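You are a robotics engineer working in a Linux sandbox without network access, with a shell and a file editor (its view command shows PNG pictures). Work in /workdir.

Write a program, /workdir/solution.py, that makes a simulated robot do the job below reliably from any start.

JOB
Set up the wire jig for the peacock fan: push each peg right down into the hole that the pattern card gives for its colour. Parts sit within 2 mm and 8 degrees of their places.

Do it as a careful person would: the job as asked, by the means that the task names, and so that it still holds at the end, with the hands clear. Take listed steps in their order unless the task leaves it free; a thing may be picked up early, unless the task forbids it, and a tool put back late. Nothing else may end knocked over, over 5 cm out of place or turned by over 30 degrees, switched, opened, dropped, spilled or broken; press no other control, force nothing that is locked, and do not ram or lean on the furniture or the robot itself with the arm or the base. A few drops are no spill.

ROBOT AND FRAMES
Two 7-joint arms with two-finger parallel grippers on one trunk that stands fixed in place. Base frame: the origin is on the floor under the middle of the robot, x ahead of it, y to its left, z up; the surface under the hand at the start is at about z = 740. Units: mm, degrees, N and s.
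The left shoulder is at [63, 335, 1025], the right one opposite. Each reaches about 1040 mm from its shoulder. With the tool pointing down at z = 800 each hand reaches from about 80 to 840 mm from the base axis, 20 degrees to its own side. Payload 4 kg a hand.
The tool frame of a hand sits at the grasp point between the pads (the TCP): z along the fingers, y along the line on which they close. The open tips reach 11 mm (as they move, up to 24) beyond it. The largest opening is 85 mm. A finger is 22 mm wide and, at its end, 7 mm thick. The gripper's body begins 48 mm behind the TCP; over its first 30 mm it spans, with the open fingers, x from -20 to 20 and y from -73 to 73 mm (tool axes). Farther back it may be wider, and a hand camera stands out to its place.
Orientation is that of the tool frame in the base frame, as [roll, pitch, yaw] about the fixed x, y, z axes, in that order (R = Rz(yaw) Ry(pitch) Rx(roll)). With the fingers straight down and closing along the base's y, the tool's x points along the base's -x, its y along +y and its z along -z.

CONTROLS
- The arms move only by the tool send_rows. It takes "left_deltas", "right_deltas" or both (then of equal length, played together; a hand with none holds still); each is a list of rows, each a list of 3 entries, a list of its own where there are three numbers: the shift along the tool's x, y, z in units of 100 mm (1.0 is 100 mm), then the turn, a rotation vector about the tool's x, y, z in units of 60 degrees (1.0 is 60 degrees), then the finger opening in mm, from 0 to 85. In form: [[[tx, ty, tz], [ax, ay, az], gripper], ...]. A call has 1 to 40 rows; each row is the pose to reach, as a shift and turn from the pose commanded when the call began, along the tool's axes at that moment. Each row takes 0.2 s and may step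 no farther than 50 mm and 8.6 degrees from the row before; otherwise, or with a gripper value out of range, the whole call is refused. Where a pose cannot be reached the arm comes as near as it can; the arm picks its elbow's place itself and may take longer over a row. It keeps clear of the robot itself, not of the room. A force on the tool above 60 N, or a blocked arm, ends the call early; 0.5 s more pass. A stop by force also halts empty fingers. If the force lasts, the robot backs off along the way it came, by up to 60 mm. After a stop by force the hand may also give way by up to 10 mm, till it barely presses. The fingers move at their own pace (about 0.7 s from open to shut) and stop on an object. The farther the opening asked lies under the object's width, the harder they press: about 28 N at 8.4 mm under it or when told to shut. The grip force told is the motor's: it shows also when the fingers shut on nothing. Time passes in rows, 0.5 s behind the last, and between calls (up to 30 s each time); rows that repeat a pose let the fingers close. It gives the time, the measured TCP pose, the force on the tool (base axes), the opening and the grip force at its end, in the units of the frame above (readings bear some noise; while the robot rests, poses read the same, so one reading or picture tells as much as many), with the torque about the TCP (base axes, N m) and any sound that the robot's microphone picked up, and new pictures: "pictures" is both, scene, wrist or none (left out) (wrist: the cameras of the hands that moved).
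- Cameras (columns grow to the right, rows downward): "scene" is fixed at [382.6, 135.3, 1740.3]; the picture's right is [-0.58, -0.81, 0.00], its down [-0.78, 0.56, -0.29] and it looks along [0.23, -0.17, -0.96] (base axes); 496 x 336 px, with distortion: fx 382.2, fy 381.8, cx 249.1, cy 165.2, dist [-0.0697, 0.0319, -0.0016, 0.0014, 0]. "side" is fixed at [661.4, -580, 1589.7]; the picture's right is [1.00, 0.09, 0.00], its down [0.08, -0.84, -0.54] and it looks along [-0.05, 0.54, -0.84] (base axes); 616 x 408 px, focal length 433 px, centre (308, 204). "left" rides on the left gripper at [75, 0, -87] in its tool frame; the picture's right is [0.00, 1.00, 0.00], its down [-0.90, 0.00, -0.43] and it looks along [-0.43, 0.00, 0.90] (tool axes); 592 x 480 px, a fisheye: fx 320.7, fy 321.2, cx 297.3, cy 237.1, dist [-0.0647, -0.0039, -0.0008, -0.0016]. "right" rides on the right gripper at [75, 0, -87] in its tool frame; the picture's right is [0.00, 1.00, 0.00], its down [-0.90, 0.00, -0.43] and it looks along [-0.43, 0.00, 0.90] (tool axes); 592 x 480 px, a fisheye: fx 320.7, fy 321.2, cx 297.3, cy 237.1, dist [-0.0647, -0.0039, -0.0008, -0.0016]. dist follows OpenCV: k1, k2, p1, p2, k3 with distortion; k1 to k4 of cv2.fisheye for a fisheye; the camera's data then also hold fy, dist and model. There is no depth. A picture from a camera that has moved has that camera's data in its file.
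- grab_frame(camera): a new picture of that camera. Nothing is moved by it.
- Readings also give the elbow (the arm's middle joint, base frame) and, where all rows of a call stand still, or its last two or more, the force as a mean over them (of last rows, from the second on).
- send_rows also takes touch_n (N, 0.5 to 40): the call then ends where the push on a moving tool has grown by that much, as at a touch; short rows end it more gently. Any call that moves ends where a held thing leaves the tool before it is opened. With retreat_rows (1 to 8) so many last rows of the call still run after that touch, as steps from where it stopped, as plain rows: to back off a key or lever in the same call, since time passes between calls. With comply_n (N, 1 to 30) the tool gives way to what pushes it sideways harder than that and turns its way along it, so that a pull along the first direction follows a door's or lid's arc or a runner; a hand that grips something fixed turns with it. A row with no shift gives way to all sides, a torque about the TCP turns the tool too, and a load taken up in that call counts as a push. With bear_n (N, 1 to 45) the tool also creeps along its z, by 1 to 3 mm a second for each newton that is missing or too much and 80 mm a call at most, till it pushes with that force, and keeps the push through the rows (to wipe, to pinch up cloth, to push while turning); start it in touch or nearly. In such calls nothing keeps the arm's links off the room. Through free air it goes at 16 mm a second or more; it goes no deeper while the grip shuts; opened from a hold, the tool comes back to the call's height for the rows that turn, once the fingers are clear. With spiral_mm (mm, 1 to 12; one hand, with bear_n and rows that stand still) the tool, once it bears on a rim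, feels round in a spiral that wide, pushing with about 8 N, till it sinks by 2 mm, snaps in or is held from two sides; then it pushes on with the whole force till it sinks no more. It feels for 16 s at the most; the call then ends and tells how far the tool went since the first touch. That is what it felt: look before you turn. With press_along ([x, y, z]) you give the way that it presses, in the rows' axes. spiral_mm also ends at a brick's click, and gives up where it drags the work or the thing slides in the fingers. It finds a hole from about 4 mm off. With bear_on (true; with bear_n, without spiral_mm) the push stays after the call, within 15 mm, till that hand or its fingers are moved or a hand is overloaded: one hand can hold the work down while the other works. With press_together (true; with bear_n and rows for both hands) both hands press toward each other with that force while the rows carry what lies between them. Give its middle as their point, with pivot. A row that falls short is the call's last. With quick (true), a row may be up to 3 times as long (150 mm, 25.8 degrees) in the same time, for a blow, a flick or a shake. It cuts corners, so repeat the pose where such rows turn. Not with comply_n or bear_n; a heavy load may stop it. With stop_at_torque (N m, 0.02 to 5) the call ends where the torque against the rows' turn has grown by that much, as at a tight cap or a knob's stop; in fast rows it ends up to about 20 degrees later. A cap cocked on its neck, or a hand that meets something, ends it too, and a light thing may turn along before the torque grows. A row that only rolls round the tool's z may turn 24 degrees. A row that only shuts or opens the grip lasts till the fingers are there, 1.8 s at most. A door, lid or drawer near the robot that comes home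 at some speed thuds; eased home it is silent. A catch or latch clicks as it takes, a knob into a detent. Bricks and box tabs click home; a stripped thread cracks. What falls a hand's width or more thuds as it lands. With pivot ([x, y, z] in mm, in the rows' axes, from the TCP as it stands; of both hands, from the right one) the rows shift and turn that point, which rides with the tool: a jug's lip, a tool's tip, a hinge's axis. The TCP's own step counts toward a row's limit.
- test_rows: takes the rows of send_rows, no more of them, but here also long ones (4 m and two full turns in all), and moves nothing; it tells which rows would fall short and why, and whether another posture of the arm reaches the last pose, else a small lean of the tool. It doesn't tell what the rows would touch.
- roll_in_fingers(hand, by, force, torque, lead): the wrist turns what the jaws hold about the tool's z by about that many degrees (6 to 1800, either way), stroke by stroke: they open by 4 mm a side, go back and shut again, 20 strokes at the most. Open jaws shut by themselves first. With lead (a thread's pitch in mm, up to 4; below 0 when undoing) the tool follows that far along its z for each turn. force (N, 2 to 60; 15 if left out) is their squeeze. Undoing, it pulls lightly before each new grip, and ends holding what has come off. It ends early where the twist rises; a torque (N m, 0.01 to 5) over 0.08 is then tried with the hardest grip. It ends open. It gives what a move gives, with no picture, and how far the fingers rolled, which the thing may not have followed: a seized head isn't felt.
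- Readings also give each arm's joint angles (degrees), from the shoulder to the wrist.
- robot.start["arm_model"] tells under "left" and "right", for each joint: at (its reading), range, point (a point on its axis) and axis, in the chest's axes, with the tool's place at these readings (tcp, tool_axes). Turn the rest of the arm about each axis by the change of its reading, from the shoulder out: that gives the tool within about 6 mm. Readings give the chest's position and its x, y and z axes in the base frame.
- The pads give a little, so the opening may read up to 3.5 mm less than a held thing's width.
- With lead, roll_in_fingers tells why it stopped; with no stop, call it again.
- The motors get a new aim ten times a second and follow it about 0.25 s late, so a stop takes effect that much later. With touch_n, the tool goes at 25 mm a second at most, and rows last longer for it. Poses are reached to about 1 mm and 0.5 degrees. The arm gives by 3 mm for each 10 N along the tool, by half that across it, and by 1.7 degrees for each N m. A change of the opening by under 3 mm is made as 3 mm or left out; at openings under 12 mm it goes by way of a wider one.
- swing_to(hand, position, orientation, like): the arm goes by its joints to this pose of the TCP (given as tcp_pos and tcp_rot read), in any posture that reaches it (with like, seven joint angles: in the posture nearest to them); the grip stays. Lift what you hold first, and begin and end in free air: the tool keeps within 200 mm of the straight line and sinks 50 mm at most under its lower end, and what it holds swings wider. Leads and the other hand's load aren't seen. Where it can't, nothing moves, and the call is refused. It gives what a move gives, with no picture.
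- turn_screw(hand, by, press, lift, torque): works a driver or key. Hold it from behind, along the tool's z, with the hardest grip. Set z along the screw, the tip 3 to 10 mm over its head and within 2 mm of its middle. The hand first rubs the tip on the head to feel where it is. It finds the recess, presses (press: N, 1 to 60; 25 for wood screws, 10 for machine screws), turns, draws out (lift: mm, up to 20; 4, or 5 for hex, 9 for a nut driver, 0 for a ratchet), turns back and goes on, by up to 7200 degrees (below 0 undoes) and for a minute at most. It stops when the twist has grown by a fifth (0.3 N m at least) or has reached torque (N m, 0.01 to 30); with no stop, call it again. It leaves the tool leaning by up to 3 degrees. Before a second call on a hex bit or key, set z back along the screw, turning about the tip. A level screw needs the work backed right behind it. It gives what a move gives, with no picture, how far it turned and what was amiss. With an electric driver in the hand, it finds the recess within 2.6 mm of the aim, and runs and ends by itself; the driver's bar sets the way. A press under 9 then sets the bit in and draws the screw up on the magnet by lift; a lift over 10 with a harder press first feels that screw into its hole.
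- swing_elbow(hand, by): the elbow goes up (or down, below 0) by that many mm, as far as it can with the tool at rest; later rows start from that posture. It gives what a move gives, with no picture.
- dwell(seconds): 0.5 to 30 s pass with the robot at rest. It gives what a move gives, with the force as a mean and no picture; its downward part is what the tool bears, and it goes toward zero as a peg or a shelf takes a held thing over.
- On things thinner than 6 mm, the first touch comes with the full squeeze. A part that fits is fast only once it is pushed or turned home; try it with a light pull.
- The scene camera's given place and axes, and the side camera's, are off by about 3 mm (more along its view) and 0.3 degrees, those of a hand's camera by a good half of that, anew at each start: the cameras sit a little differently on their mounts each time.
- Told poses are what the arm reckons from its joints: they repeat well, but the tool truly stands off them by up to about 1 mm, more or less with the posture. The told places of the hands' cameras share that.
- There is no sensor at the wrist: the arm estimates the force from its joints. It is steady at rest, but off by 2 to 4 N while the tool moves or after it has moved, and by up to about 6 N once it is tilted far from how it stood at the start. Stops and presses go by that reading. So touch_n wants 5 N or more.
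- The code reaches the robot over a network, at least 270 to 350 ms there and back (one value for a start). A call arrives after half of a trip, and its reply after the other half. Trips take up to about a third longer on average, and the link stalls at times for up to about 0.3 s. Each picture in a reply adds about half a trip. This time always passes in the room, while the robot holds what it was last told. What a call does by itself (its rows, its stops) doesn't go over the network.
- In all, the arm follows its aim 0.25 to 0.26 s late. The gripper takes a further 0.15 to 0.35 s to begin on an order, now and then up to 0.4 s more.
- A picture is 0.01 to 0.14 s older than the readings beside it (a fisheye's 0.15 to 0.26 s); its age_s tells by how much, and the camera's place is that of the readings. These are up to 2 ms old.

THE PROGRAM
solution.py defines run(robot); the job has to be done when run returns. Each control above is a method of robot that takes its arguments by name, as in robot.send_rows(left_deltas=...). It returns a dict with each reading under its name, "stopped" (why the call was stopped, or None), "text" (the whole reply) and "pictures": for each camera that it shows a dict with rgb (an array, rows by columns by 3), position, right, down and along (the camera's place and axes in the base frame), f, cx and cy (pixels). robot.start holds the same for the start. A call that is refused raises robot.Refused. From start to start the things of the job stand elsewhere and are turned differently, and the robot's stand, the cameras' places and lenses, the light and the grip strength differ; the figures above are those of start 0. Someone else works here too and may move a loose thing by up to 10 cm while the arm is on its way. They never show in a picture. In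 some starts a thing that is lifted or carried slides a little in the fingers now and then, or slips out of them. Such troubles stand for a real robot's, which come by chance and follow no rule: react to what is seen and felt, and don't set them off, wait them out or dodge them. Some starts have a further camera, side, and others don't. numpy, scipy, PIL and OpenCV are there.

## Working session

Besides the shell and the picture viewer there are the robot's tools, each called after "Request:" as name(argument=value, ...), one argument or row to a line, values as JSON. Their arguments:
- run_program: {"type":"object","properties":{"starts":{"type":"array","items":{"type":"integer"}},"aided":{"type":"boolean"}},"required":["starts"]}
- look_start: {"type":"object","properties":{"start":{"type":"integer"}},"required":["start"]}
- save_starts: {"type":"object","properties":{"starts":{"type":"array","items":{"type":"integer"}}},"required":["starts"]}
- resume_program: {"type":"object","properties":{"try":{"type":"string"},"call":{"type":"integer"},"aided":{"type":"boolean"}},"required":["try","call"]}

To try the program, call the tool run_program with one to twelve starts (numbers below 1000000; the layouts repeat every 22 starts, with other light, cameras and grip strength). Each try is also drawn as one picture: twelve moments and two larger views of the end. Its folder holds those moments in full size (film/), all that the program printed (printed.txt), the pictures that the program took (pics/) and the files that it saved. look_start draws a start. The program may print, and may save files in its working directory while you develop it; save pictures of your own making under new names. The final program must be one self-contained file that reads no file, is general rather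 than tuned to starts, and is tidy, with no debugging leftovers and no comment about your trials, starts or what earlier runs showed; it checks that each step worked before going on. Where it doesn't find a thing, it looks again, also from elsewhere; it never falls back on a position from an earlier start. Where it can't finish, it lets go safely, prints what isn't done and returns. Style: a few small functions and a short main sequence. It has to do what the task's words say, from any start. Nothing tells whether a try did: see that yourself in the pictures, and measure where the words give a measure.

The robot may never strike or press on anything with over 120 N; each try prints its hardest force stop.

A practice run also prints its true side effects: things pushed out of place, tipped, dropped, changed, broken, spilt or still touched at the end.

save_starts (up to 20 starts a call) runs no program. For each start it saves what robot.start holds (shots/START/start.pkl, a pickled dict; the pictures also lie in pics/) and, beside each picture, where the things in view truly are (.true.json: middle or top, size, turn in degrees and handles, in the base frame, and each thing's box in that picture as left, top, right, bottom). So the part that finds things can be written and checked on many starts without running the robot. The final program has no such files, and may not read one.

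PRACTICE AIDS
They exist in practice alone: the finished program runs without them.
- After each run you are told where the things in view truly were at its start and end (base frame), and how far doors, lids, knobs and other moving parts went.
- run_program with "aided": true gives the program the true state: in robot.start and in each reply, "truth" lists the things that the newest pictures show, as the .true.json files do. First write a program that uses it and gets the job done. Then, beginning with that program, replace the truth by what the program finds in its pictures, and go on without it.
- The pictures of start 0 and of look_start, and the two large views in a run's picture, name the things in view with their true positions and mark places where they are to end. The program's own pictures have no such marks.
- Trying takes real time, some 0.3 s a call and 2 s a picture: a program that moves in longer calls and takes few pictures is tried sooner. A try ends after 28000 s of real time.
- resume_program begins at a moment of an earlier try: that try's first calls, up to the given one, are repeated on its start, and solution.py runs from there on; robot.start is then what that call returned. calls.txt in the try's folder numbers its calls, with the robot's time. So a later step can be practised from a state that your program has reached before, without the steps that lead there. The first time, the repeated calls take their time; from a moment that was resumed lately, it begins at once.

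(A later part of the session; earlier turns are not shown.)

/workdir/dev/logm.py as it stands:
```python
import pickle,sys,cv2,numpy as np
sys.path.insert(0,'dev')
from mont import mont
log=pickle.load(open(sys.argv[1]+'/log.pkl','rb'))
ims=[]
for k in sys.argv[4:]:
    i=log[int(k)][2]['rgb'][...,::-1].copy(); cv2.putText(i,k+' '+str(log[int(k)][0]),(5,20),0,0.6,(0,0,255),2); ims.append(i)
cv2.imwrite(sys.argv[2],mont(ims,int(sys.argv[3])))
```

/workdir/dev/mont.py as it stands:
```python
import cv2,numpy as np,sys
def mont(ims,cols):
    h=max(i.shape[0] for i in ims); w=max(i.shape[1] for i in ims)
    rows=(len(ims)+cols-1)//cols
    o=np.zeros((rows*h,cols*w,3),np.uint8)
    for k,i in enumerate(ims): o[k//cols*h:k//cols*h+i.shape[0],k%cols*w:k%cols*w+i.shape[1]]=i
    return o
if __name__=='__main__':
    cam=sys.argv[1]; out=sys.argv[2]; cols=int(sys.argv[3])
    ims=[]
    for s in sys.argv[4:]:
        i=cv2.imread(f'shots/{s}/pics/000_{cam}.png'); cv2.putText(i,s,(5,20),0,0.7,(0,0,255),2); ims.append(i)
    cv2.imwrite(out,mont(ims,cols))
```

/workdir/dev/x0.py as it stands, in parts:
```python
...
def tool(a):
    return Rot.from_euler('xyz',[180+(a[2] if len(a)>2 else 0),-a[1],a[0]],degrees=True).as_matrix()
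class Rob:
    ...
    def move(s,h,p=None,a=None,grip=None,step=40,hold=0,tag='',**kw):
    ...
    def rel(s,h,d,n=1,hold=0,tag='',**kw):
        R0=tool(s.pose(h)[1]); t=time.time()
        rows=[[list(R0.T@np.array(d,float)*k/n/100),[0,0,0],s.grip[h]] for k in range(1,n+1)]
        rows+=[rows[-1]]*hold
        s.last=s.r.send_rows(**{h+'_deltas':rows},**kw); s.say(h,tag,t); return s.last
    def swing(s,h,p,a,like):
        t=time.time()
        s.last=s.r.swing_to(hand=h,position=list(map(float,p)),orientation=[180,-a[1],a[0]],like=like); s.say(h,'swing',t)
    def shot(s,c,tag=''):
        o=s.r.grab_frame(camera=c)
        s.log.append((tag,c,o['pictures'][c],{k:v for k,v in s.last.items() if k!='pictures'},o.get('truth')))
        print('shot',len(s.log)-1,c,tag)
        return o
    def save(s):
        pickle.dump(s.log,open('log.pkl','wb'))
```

Request:
run_program(
  starts=[0],
  aided=true,
)

```text
start 0: the program ran to its end; ended at 131 s after 74 calls; force stops 0; side effects: none; picture: runs/005_start0/film.png
truly, at the start (base frame, mm): wire jig middle [685.0, -15.0, 747.0], turned -90.0 degrees; jig peg middle [717.0, 250.0, 762.0], turned 102.0 degrees; jig peg middle [595.0, 251.0, 756.0], turned -127.0 degrees; jig peg middle [731.0, 148.0, 756.0], turned -116.0 degrees; jig peg middle [683.0, -316.0, 762.0], turned 90.0 degrees; jig peg middle [628.0, -264.0, 762.0], turned 90.0 degrees; jig peg middle [616.0, 145.0, 756.0], turned 138.0 degrees; jig peg middle [760.0, 313.0, 762.0], turned 102.0 degrees; jig peg middle [762.0, -159.0, 751.0], turned -179.0 degrees; jig peg middle [683.0, -264.0, 762.0], turned 90.0 degrees; jig peg middle [632.0, -389.0, 751.0], turned -179.0 degrees; jig peg middle [771.0, 262.0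, 762.0], turned 102.0 degrees; jig peg middle [706.0, 301.0, 762.0], turned 102.0 degrees; jig peg middle [629.0, -212.0, 762.0], turned 90.0 degrees; jig peg middle [743.0, -355.0, 756.0], turned 139.0 degrees; teal t-shirt middle [627.0, 531.0, 766.0], its own corners (two of the hem, then the upper outer ends) [[604.0, 586.0, 746.0], [650.0, 560.0, 742.0], [593.0, 521.0, 741.0], [773.0, 532.0, 747.0]], the middle of its top edge [665.0, 491.0, 742.0], 20% lying open
truly, at the end (base frame, mm): wire jig middle [685.0, -15.0, 747.0], turned -90.0 degrees; jig peg middle [663.0, -15.0, 760.0], turned 83.0 degrees; jig peg middle [595.0, 251.0, 756.0], turned -127.0 degrees; jig peg middle [731.0, 148.0, 756.0], turned -116.0 degrees; jig peg middle [683.0, -316.0, 762.0], turned 90.0 degrees; jig peg middle [628.0, -264.0, 762.0], turned 90.0 degrees; jig peg middle [616.0, 145.0, 756.0], turned 138.0 degrees; jig peg middle [760.0, 313.0, 762.0], turned 102.0 degrees; jig peg middle [762.0, -159.0, 751.0], turned -179.0 degrees; jig peg middle [683.0, -264.0, 762.0], turned 90.0 degrees; jig peg middle [632.0, -389.0, 751.0], turned -179.0 degrees; jig peg middle [770.0, 262.0, 762.0], turned 102.0 degrees; jig peg middle [706.0, 301.0, 762.0], turned 102.0 degrees; jig peg middle [629.0, -212.0, 762.0], turned 90.0 degrees; jig peg middle [743.0, -355.0, 756.0], turned 139.0 degrees; peg block middle [683.0, -264.0, 748.0], turned -90.0 degrees
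[-0.2, -1.9, 1.5] mF=None w=29.6 gf=28.1 j=[20, 51, -16, 88, 43, 16, -36] stop=None []
 left t=103.4 real=1.0 at=[656.2 -11.2 800.9] err=[ 0.6 -0.4  0.2] [ 0.3 -0.1 -0.1] F=[0.6, -2.2, 1.6] mF=None w=29.6 gf=28.2 j=[20, 51, -16, 88, 43, 17, -36] stop=None []
shot 19 left over
 left t=105.3 real=1.5 at=[656.  -10.8 798.3]  F=[0.7, -1.8, 1.4] mF=[0.72, -1.85, 1.29] w=29.6 gf=27.7 j=[20, 51, -16, 88, 43, 16, -36] stop=None []
 left t=106.7 real=1.3 at=[655.9 -10.9 796.5]  F=[0.3, -0.8, 2.5] mF=[0.46, -0.76, 2.31] w=29.6 gf=27.5 j=[20, 51, -16, 88, 43, 16, -36] stop=None []
 left t=108.2 real=1.9 at=[656.2 -10.3 795.1]  F=[1.3, -1.1, 3.2] mF=[0.76, -1.06, 2.72] w=29.6 gf=27.8 j=[21, 51, -15, 88, 43, 15, -37] stop=None []
 left t=109.6 real=1.8 at=[656.3 -10.6 792.5]  F=[0.6, -2.8, 0.2] mF=[0.95, -2.77, 0.73] w=29.6 gf=27.8 j=[21, 51, -15, 88, 43, 15, -37] stop=None []
 left t=111.0 real=1.8 at=[656.6 -10.7 790. ]  F=[-0.2, -1.7, 1.7] mF=[-0.38, -1.94, 1.63] w=29.6 gf=27.4 j=[21, 52, -15, 88, 43, 15, -37] stop=None []
 left t=112.4 real=1.6 at=[656.5 -10.6 789.6]  F=[0.6, -2.4, 3.3] mF=[0.25, -2.19, 2.95] w=29.6 gf=28.2 j=[21, 52, -14, 88, 43, 15, -37] stop=None []
 left t=113.8 real=1.9 at=[656.5 -10.7 786.8]  F=[0.2, -1.8, 2.1] mF=[0.32, -1.85, 2.45] w=29.6 gf=27.4 j=[21, 52, -14, 88, 43, 15, -37] stop=None []
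 left t=115.2 real=1.7 at=[656.4 -10.5 785.9]  F=[1.6, -2.0, 4.1] mF=[1.33, -1.77, 3.81] w=29.6 gf=27.6 j=[21, 52, -14, 88, 43, 14, -37] stop=None []
 left t=116.7 real=1.7 at=[656.4 -10.5 785.9]  F=[0.8, -1.2, 6.7] mF=[0.74, -1.24, 6.73] w=29.6 gf=27.9 j=[22, 52, -14, 88, 43, 14, -37] stop=None []
shot 20 left in
 left t=126.6 real=14.2 at=[656.6 -10.5 785.5]  F=[-0.5, -1.6, 3.6] mF=[-1.06, -0.56, 10.56] w=29.6 gf=28.0 j=[21, 52, -14, 88, 42, 14, -36] stop=stopped in row 4 (left hand): it sank and bears again, or is held from two sides; the commanded pose is now the measured one ['the left tool went since the first touch: [0.2, 0.1, -0.4]', 'stopped in row 4 (left hand): it sank and bears again, or is held from two sides; the commanded pose is now the measured one']
shot 21 left in
 left t=128.7 real=1.7 at=[657.3 -11.3 785.3] err=[ 0.7 -0.8 -0.2] [-0.1  0.   0. ] F=[0.0, -1.5, 0.9] mF=[-0.25, -1.27, 1.31] w=42.5 gf=0.2 j=[21, 52, -14, 88, 42, 14, -36] stop=None []
 left t=129.9 real=0.8 at=[654.8  -9.9 845.7] err=[-0.8  0.8 -0. ] [ 0.   0.  -0.3] F=[-1.3, -1.3, 1.2] mF=None w=42.5 gf=0.0 j=[17, 47, -21, 86, 39, 22, -31] stop=None []
shot 22 left done
```

```bash
cd /workdir; grep -v '^shot' runs/005_start0/printed.txt | cut -c1-420 | head -48; python3 dev/logm.py runs/005_start0 tmp/a.png 3 0 1 2 3 4 5 6 7 8;  python3 dev/logm.py runs/005_start0 tmp/b.png 3 9 12 14 15 16 17 19 20 22
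```

```text
swing right t=7.4 real=5.1 at=[ 450.  -399.9  950.6]  F=[-0.5, -0.3, 0.5] mF=None w=85.0 gf=0.1 j=[-9, 18, 1, 104, 0, 58, 11] stop=None []
swing left t=16.9 real=6.8 at=[449.9 400.3 949.9]  F=[-1.2, -0.3, -0.2] mF=None w=85.0 gf=0.0 j=[-8, 18, 4, 104, -1, 58, 12] stop=None []
{'stopped': None, 'text': 'left hand would fall short: row 1 (row 1: joint 4 at its end (1 is at the shoulder); short by 296.0 mm and 0.0 degrees; no clear posture reaches the last pose from here)', 'left hand would fall short': 'row 1 (row 1: joint 4 at its end (1 is at the shoulder); short by 296.0 mm and 0.0 degrees; no clear posture reaches the last pose from here)', 'truth': [{'name': 'wire jig', 'centre': [685.
 left t=19.5 real=1.6 at=[520.5 149.6 899.6] err=[ 0.5 -0.4 -0.4] [ 0.1 -0.3  0.2] F=[-1.2, -0.2, 0.5] mF=None w=25.0 gf=0.1 j=[21, 33, 0, 89, 0, 58, -22] stop=None []
 right t=23.3 real=2.7 at=[ 520.5 -149.6  929.4] err=[ 0.5  0.4 -0.6] [ 0.1  0.1 -0.1] F=[-0.8, -4.5, -1.0] mF=None w=85.0 gf=0.1 j=[-45, 60, -58, 100, -21, 45, 110] stop=None []
 right t=25.4 real=1.2 at=[ 599.6 -130.1  900.2] err=[-0.4 -0.1  0.2] [ 0.8 -0.3 -0.7] F=[-0.9, -3.9, -1.3] mF=None w=85.0 gf=0.0 j=[-38, 73, -57, 84, -20, 51, 112] stop=None []
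 right t=27.5 real=1.2 at=[520.3 -30.5 860.3] err=[ 0.3 -0.5  0.3] [-0.1  0.1 -0.1] F=[-0.6, -3.2, -0.2] mF=None w=85.0 gf=0.0 j=[-30, 69, -57, 103, -25, 25, 113] stop=None []
 right t=29.6 real=1.3 at=[ 519.6 -150.5  930.4] err=[-0.4 -0.5  0.4] [ 0.  -0.1 -0.1] F=[-0.1, -3.2, -0.3] mF=None w=85.0 gf=0.1 j=[-45, 60, -58, 100, -21, 45, 110] stop=None []
 left t=33.0 real=2.7 at=[520.  150.1 899.5] err=[ 0.   0.1 -0.5] [-0.2 -0.2  0. ] F=[-0.7, -0.3, 0.1] mF=None w=25.0 gf=0.1 j=[35, 34, 23, 90, -15, 59, -98] stop=None []
 right t=35.0 real=1.2 at=[519.7 -29.9 859.8] err=[-0.3  0.1 -0.2] [0.  0.  0.1] F=[2.1, -4.2, 0.5] mF=None w=85.0 gf=0.2 j=[-30, 69, -57, 102, -24, 26, 113] stop=None []
 left t=37.5 real=1.4 at=[520.  150.  899.6] err=[ 0.  -0.1  0. ] [0.5 0.  0. ] F=[-0.7, -0.7, 0.6] mF=[-0.75, -0.72, 0.47] w=40.2 gf=0.0 j=[35, 34, 23, 90, -15, 59, -99] stop=None []
 left t=40.2 real=1.7 at=[520.  150.  899.6] err=[0. 0. 0.] [0. 0. 0.] F=[-0.8, -0.6, 0.6] mF=[-0.74, -0.66, 0.63] w=0.0 gf=22.4 j=[35, 34, 23, 90, -15, 59, -99] stop=None []
 right t=42.4 real=1.5 at=[ 520.9 -150.4  929.8] err=[ 0.9 -0.4 -0.2] [ 0.  -0.1  0. ] F=[-0.6, -2.8, -0.9] mF=None w=85.0 gf=0.0 j=[-45, 60, -58, 100, -21, 45, 110] stop=None []
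 left t=48.2 real=4.0 at=[519.8 150.4 900.3] err=[-0.2  0.4  0.3] [-0.2 -0.1  0.2] F=[0.5, 0.3, -0.2] mF=None w=25.0 gf=0.1 j=[6, 36, -25, 89, 17, 59, 55] stop=None []
 right t=52.6 real=3.0 at=[ 449.9 -400.7  948.3] err=[-0.1 -0.7 -1.7] [ 0.  -0.2  0. ] F=[-0.2, -2.2, 0.3] mF=None w=85.0 gf=0.0 j=[-11, 18, 0, 104, 0, 58, 10] stop=None []
 left t=56.0 real=2.4 at=[685.2 -13.2 848.5] err=[ 0.2  1.8 -1.5] [ 0.  -0.3  0.1] F=[-0.1, -2.0, 1.6] mF=None w=25.0 gf=0.0 j=[27, 48, -3, 80, 3, 23, -1] stop=None []
 left t=57.7 real=1.4 at=[684.9 -16.5 850. ] err=[-0.1 -1.5  0. ] [-0.1 -0.3  0.1] F=[0.0, -0.7, 0.7] mF=None w=25.0 gf=0.2 j=[27, 48, -3, 80, 3, 23, -1] stop=None []
 left t=59.6 real=1.1 at=[659.4 -15.  809.3] err=[-0.6  0.  -0.7] [-0.1  0.2  0. ] F=[0.1, -0.8, 0.3] mF=None w=25.0 gf=0.1 j=[29, 49, -1, 87, 3, 14, -3] stop=None []
 left t=60.7 real=0.7 at=[660.5 -15.6 810.8] err=[ 0.5 -0.6  0.8] [-0.1  0.2  0. ] F=[0.0, -1.2, -0.1] mF=None w=25.0 gf=0.1 j=[29, 49, -1, 87, 3, 14, -2] stop=None []
 left t=63.1 real=1.6 at=[659.4 -15.  848.8] err=[-0.6  0.  -1.2] [-0.1  0.1  0.1] F=[0.0, -0.7, 1.9] mF=None w=25.0 gf=0.1 j=[2, 56, -37, 74, 13, 36, 42] stop=None []
 left t=64.2 real=0.9 at=[660.4 -14.7 850.7] err=[0.4 0.3 0.7] [0.  0.1 0.1] F=[0.1, -1.4, 2.7] mF=None w=25.0 gf=0.1 j=[2, 56, -37, 73, 12, 37, 42] stop=None []
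 left t=68.8 real=3.0 at=[639.9 -15.2 850.9] err=[-0.1 -0.2  0.9] [ 0.1 -0.3 -0.1] F=[-1.0, -2.1, -1.1] mF=None w=25.0 gf=0.1 j=[60, 54, 35, 73, -3, 43, -59] stop=None []
 left t=69.9 real=0.9 at=[641.1 -14.8 850.1] err=[1.1 0.2 0.1] [-0.1  0.1  0.3] F=[-1.4, -2.4, -0.9] mF=None w=25.0 gf=0.1 j=[60, 54, 35, 73, -3, 43, -59] stop=None []
 left t=72.9 real=1.8 at=[679.1 -16.1 850.7] err=[-0.9 -1.1  0.7] [ 0.3 -0.2 -0.1] F=[-0.1, -2.8, 1.5] mF=None w=25.0 gf=0.1 j=[45, 50, 25, 106, 23, -31, -35] stop=None []
 left t=74.0 real=0.8 at=[680.2 -14.4 849.3] err=[ 0.2  0.6 -0.7] [-0.3 -0.1 -0.1] F=[-0.3, -2.8, 2.5] mF=None w=25.0 gf=0.1 j=[44, 50, 24, 105, 24, -32, -35] stop=None []
 left t=77.3 real=2.2 at=[ 6.001e+02 -2.000e-01  8.497e+02] err=[ 0.1 -0.2 -0.3] [ 0.   0.2 -0.1] F=[-0.1, -0.6, 0.3] mF=None w=25.0 gf=0.1 j=[22, 56, -22, 57, 20, 70, -12] stop=None []
 left t=78.3 real=0.7 at=[6.005e+02 1.000e-01 8.497e+02] err=[ 0.5  0.1 -0.3] [0.1 0.3 0. ] F=[-0.1, -0.6, 0.3] mF=None w=25.0 gf=0.1 j=[22, 56, -22, 57, 20, 70, -12] stop=None []
 left t=81.2 real=1.7 at=[ 6.198e+02 -4.000e-01  9.487e+02] err=[-0.2 -0.4 -1.3] [ 0.1 -0.4  0.4] F=[0.0, -1.3, 0.5] mF=None w=25.0 gf=0.1 j=[18, 34, -20, 88, 25, 32, -20] stop=None []
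 left t=82.2 real=0.9 at=[6.199e+02 1.000e-01 9.499e+02] err=[-0.1  0.1 -0.1] [-0.2  0.  -0.2] F=[0.5, -1.5, 0.4] mF=None w=25.0 gf=0.1 j=[17, 34, -21, 88, 24, 31, -19] stop=None []
 left t=84.7 real=1.6 at=[700.7   0.  951.2] err=[0.7 0.  1.2] [-0.1  0.2  0. ] F=[-0.2, -2.3, 1.7] mF=None w=25.0 gf=0.0 j=[55, 42, 36, 104, 16, -22, -39] stop=None []
 left t=85.7 real=0.7 at=[7.002e+02 1.000e-01 9.493e+02] err=[ 0.2  0.1 -0.7] [-0.2  0.1  0.1] F=[-0.2, -2.5, 2.2] mF=None w=25.0 gf=0.1 j=[55, 43, 36, 105, 16, -22, -39] stop=None []
 left t=89.1 real=2.3 at=[706.6 250.1 848.3] err=[-2.  -1.4  0.6] [ 0.3 -0.3  0. ] F=[0.2, -0.9, 0.0] mF=None w=42.1 gf=0.1 j=[-6, 43, -20, 94, 37, 18, -28] stop=None []
 left t=92.0 real=1.7 at=[708.4 253.1 787.8] err=[-0.2  1.6  0.1] [-0.1  0.1 -0.3] F=[-0.7, -2.0, -0.5] mF=None w=42.1 gf=0.0 j=[-2, 49, -12, 95, 39, 8, -31] stop=None []
 left t=93.1 real=0.8 at=[709.5 251.1 788.2] err=[ 0.9 -0.4  0.5] [ 0.  -0.1  0.3] F=[0.5, -1.6, -0.1] mF=None w=42.1 gf=0.0 j=[-1, 49, -11, 95, 39, 9, -32] stop=None []
 left t=95.2 real=1.9 at=[709.4 251.3 788.2] err=[-0.1  0.2  0. ] [0. 0. 0.] F=[0.6, -1.8, 0.4] mF=[0.6, -1.78, 0.37] w=29.6 gf=27.9 j=[-1, 49, -11, 95, 39, 9, -32] stop=None []
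 left t=96.8 real=2.2 at=[708.3 252.3 847.3] err=[-0.3  0.8 -0.4] [0.2 0.2 0.1] F=[-1.0, -2.7, 0.1] mF=None w=29.6 gf=27.4 j=[-6, 43, -18, 94, 37, 17, -28] stop=None []
 left t=100.2 real=3.2 at=[654.6 -11.1 847.1] err=[-1.  -0.3  1.4] [-0.1  0.  -0.1] F=[-0.4, -0.6, -0.6] mF=None w=29.6 gf=27.7 j=[17, 47, -22, 86, 41, 23, -32] stop=None []
 left t=102.4 real=2.2 at=[654.8 -11.3 799.8] err=[-0.8 -0.6 -0.9] [-0.2 -0.1 -0.1] F=[-0.2, -1.9, 1.5] mF=None w=29.6 gf=28.1 j=[20, 51, -16, 88, 43, 16, -36] stop=None []
 left t=103.4 real=1.0 at=[656.2 -11.2 800.9] err=[ 0.6 -0.4  0.2] [ 0.3 -0.1 -0.1] F=[0.6, -2.2, 1.6] mF=None w=29.6 gf=28.2 j=[20, 51, -16, 88, 43, 17, -36] stop=None []
 left t=105.3 real=1.5 at=[656.  -10.8 798.3]  F=[0.7, -1.8, 1.4] mF=[0.72, -1.85, 1.29] w=29.6 gf=27.7 j=[20, 51, -16, 88, 43, 16, -36] stop=None []
 left t=106.7 real=1.3 at=[655.9 -10.9 796.5]  F=[0.3, -0.8, 2.5] mF=[0.46, -0.76, 2.31] w=29.6 gf=27.5 j=[20, 51, -16, 88, 43, 16, -36] stop=None []
 left t=108.2 real=1.9 at=[656.2 -10.3 795.1]  F=[1.3, -1.1, 3.2] mF=[0.76, -1.06, 2.72] w=29.6 gf=27.8 j=[21, 51, -15, 88, 43, 15, -37] stop=None []
 left t=109.6 real=1.8 at=[656.3 -10.6 792.5]  F=[0.6, -2.8, 0.2] mF=[0.95, -2.77, 0.73] w=29.6 gf=27.8 j=[21, 51, -15, 88, 43, 15, -37] stop=None []
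 left t=111.0 real=1.8 at=[656.6 -10.7 790. ]  F=[-0.2, -1.7, 1.7] mF=[-0.38, -1.94, 1.63] w=29.6 gf=27.4 j=[21, 52, -15, 88, 43, 15, -37] stop=None []
 left t=112.4 real=1.6 at=[656.5 -10.6 789.6]  F=[0.6, -2.4, 3.3] mF=[0.25, -2.19, 2.95] w=29.6 gf=28.2 j=[21, 52, -14, 88, 43, 15, -37] stop=None []
 left t=113.8 real=1.9 at=[656.5 -10.7 786.8]  F=[0.2, -1.8, 2.1] mF=[0.32, -1.85, 2.45] w=29.6 gf=27.4 j=[21, 52, -14, 88, 43, 15, -37] stop=None []
 left t=115.2 real=1.7 at=[656.4 -10.5 785.9]  F=[1.6, -2.0, 4.1] mF=[1.33, -1.77, 3.81] w=29.6 gf=27.6 j=[21, 52, -14, 88, 43, 14, -37] stop=None []
 left t=116.7 real=1.7 at=[656.4 -10.5 785.9]  F=[0.8, -1.2, 6.7] mF=[0.74, -1.24, 6.73] w=29.6 gf=27.9 j=[22, 52, -14, 88, 43, 14, -37] stop=None []
```

View /workdir/tmp/a.png

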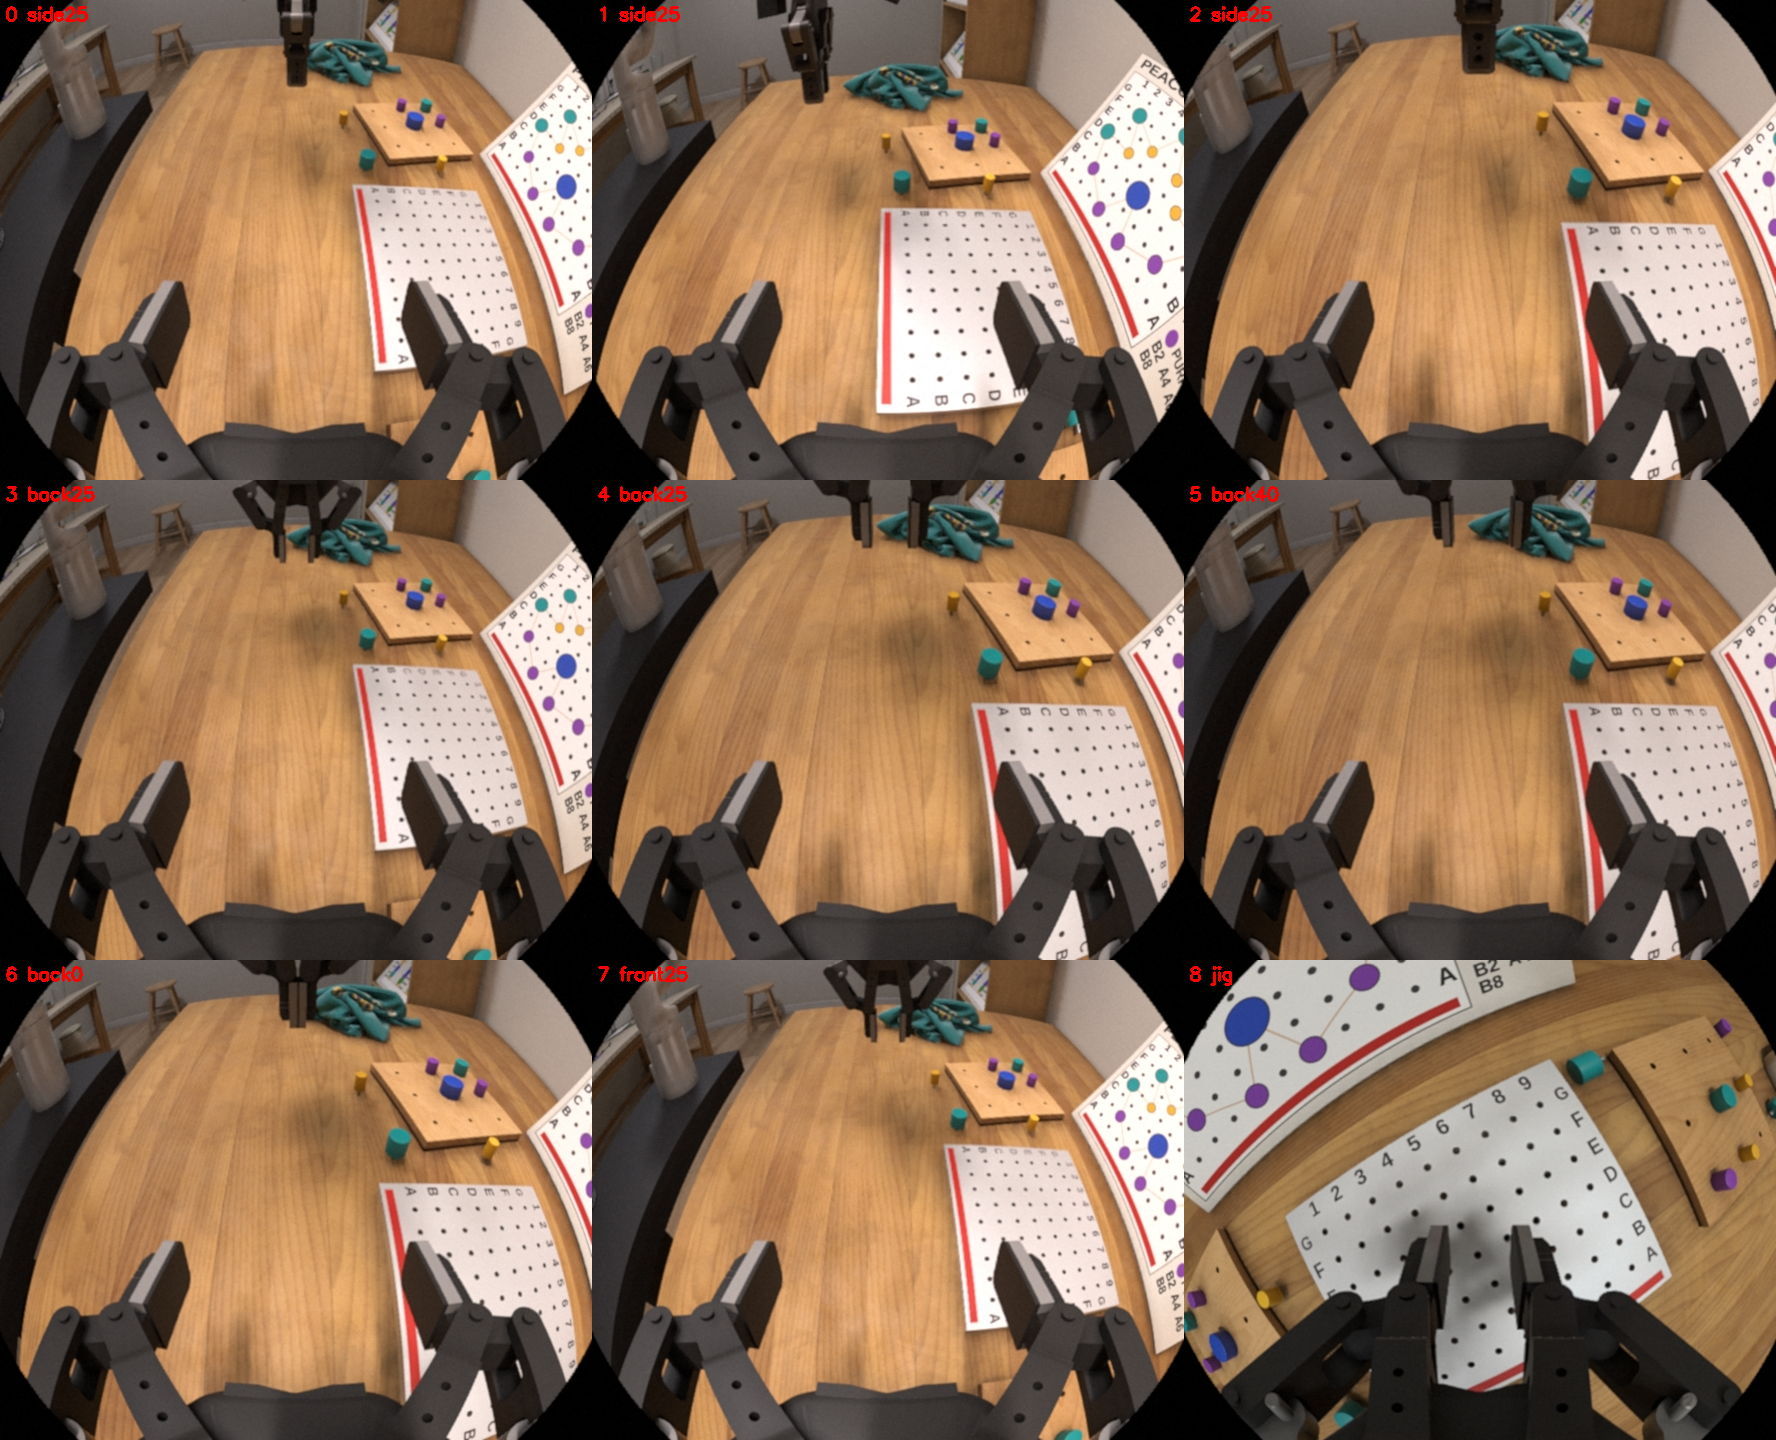

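View /workdir/tmp/b.png

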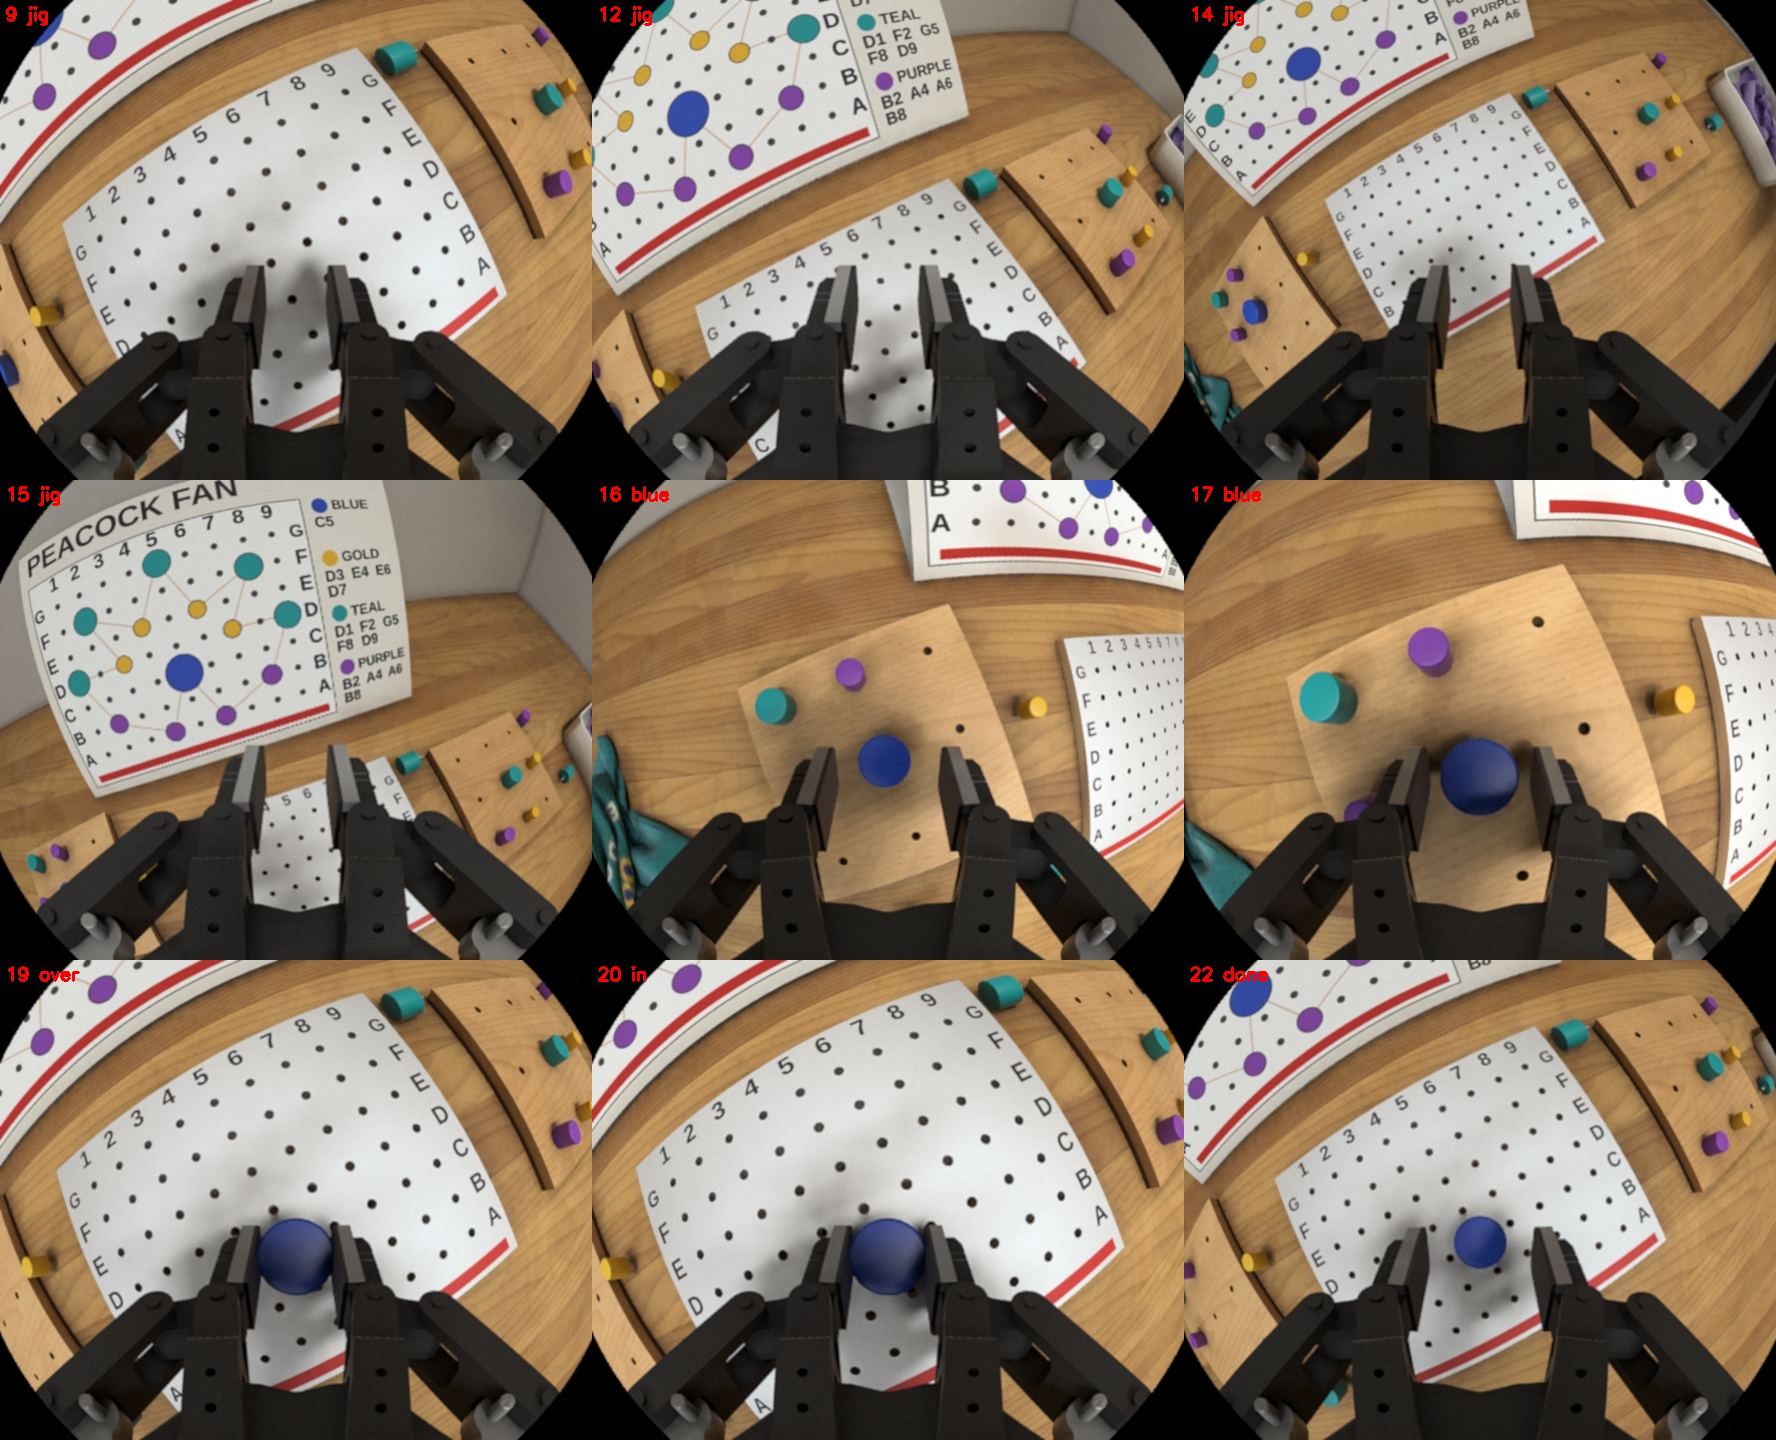

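```bash
cd /workdir; cat dev/x0.py > solution.py; cat >> solution.py <<'E'
def run(robot):
    r=Rob(robot)
    try: go(r)
    finally: r.save()
def go(r):
    like=[0,20,0,100,0,60,0]
    r.swing('right',[450,-400,950],(0,0),like)
    r.swing('left',[450,400,950],(0,0),like)
    r.move('left',[480,120,800],(0,0),grip=25)
    for k in range(3): r.rel('left',[0,0,0],tag='settle')
    r.move('right',[520,-130,850],(90,88),hold=3); r.shot('right','side25')
    r.move('right',[620,-100,850],(110,88),hold=3); r.shot('right','side25')
    r.move('right',[520,-130,850],(90,88),hold=3)
    r.move('left',[480,120,800],(90,0),hold=3); r.shot('right','back25')
    r.move('right',[480,-20,830],(90,75),hold=3); r.shot('right','back25')
    r.move('right',[520,-130,850],(90,88),hold=3)
    r.move('left',[480,120,800],(-90,0),hold=3); r.shot('right','front25')
    r.move('right',[450,-400,950],(0,0))
    r.move('left',[480,200,880],(0,30))
    a=(-10,30); z=tool(a)[:,2]
    p=np.array([595,251,767])-z*17
    r.move('left',p+[0,0,60],a,grip=28,hold=3); r.shot('left','gold'); r.move('left',p,a,step=20,hold=3); r.rel('left',[0,0,0],tag='settle'); r.shot('left','gold')
    r.move('left',grip=0,hold=1); r.shot('left','held'); r.move('left',p+[0,0,60],a,step=20,hold=3); r.shot('left','held')
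    a=(-30,30); z=tool(a)[:,2]
    p=np.array([685,29,771])-z*17
    r.move('left',p+[0,0,60],a,hold=3)
    down=list(tool(a).T@[0,0,-1])
    for off in ([0,0],[1,0],[2,0],[-1,0],[-2,0],[0,1],[0,2],[0,-1],[0,-2]):
        r.move('left',p+[*off,14],a,step=20,hold=3,tag=str(off)); r.shot('left',str(off))
        r.rel('left',[0,0,-18],n=9,touch_n=6)
        r.rel('left',[0,0,12],n=2,hold=2)
    r.move('left',p+[2,1,14],a,step=20,hold=3)
    r.rel('left',[0,0,0],hold=3,bear_n=12,spiral_mm=4,press_along=down); r.shot('left','in')
    r.move('left',grip=28,hold=1); r.move('left',p+[0,0,60],a); r.shot('left','done')
E
```

```text
(no output)
```

Request:
run_program(
  starts=[0],
  aided=true,
)

```text
start 0: the program ran to its end; ended at 135 s after 72 calls; force stops 0; side effects: pressed on wallx- with the arm or base; picture: runs/006_start0/film.png
truly, at the start (base frame, mm): wire jig middle [685.0, -15.0, 747.0], turned -90.0 degrees; jig peg middle [717.0, 250.0, 762.0], turned 102.0 degrees; jig peg middle [595.0, 251.0, 756.0], turned -127.0 degrees; jig peg middle [731.0, 148.0, 756.0], turned -116.0 degrees; jig peg middle [683.0, -316.0, 762.0], turned 90.0 degrees; jig peg middle [628.0, -264.0, 762.0], turned 90.0 degrees; jig peg middle [616.0, 145.0, 756.0], turned 138.0 degrees; jig peg middle [760.0, 313.0, 762.0], turned 102.0 degrees; jig peg middle [762.0, -159.0, 751.0], turned -179.0 degrees; jig peg middle [683.0, -264.0, 762.0], turned 90.0 degrees; jig peg middle [632.0, -389.0, 751.0], turned -179.0 degrees; jig peg middle [771.0, 262.0, 762.0], turned 102.0 degrees; jig peg middle [706.0, 301.0, 762.0], turned 102.0 degrees; jig peg middle [629.0, -212.0, 762.0], turned 90.0 degrees; jig peg middle [743.0, -355.0, 756.0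], turned 139.0 degrees; teal t-shirt middle [627.0, 531.0, 766.0], its own corners (two of the hem, then the upper outer ends) [[604.0, 586.0, 746.0], [650.0, 560.0, 742.0], [593.0, 521.0, 741.0], [773.0, 532.0, 747.0]], the middle of its top edge [665.0, 491.0, 742.0], 20% lying open
truly, at the end (base frame, mm): wire jig middle [685.0, -15.0, 747.0], turned -90.0 degrees; jig peg middle [717.0, 250.0, 762.0], turned 102.0 degrees; jig peg middle [685.0, 29.0, 760.0], turned -147.0 degrees; jig peg middle [731.0, 148.0, 756.0], turned -116.0 degrees; jig peg middle [683.0, -316.0, 762.0], turned 90.0 degrees; jig peg middle [628.0, -264.0, 762.0], turned 90.0 degrees; jig peg middle [616.0, 145.0, 756.0], turned 138.0 degrees; jig peg middle [760.0, 313.0, 762.0], turned 102.0 degrees; jig peg middle [762.0, -159.0, 751.0], turned -179.0 degrees; jig peg middle [683.0, -264.0, 762.0], turned 90.0 degrees; jig peg middle [632.0, -389.0, 751.0], turned -179.0 degrees; jig peg middle [771.0, 262.0, 762.0], turned 102.0 degrees; jig peg middle [706.0, 301.0, 762.0], turned 102.0 degrees; jig peg middle [629.0, -212.0, 762.0], turned 90.0 degrees; jig peg middle [743.0, -355.0, 756.0], turned 139.0 degrees; peg block middle [683.0, -264.0, 748.0], turned -90.0 degrees
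omething, up to 13 N', 'hardest press of base, trunk or arm so far: 118 N', 'stops so far: 4']
shot 17 left [0, -2]
 left t=120.0 real=2.2 at=[677.5  30.8 795.4]  F=[0.1, -0.5, 3.0] mF=None w=13.7 gf=27.5 j=[20, 50, -9, 88, 16, 13, -8] stop=stopped in row 5 (left hand): the force on the tool changed by as much as was asked; the commanded pose now lies on the row's line, as far along as the tool got ['the right upper arm leant on something, up to 12 N', 'hardest press of base, trunk or arm so far: 118 N', 'stops so far: 4', "stopped in row 5 (left hand): the force on the tool changed by as much as was asked; the commanded pose now lies on the row's line, as far along as the tool got"]
 left t=121.6 real=1.8 at=[677.3  31.2 807.4]  F=[0.1, -1.5, 0.0] mF=[0.15, -1.42, -0.17] w=13.7 gf=27.4 j=[19, 49, -9, 88, 15, 14, -7] stop=None ['the right upper arm leant on something, up to 13 N', 'hardest press of base, trunk or arm so far: 118 N', 'stops so far: 4']
 left t=123.3 real=1.8 at=[679.5  34.2 799.6] err=[-0.1 -0.  -0.1] [-0.1  0.   0.2] F=[-1.1, -1.8, 2.0] mF=[-1.03, -1.77, 1.87] w=13.7 gf=28.1 j=[19, 50, -9, 88, 16, 13, -7] stop=None ['the right upper arm leant on something, up to 13 N', 'hardest press of base, trunk or arm so far: 118 N', 'stops so far: 4']
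 left t=131.3 real=11.8 at=[676.5  34.6 785.3]  F=[0.3, -0.9, 2.4] mF=[-0.74, -1.48, 8.24] w=13.7 gf=27.5 j=[19, 51, -8, 90, 16, 8, -7] stop=stopped in row 4 (left hand): it sank and bears again, or is held from two sides; the commanded pose is now the measured one ['the left tool went since the first touch: [-4.2, 0.7, -10.3]', 'the right upper arm leant on something, up to 14 N', 'hardest press of base, trunk or arm so far: 118 N', 'stops so far: 4', 'stopped in row 4 (left hand): it sank and bears again, or is held from two sides; the commanded pose is now the measured one']
shot 18 left in
 left t=133.6 real=1.9 at=[676.4  34.8 785.5] err=[-0.1  0.2  0.2] [ 0.   0.  -0.1] F=[-0.6, -1.0, 2.3] mF=[-0.36, -1.04, 2.36] w=27.7 gf=0.0 j=[19, 51, -8, 90, 16, 8, -7] stop=None ['the right upper arm leant on something, up to 12 N', 'hardest press of base, trunk or arm so far: 118 N', 'stops so far: 4']
 left t=134.8 real=0.9 at=[677.5  33.2 845.5] err=[-0.1 -0.  -0.2] [-0.1 -0.3  0.2] F=[-0.5, -1.1, 0.3] mF=None w=27.7 gf=0.0 j=[18, 46, -11, 86, 15, 19, -6] stop=None ['the right upper arm leant on something, up to 13 N', 'hardest press of base, trunk or arm so far: 118 N', 'stops so far: 4']
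shot 19 left done
```

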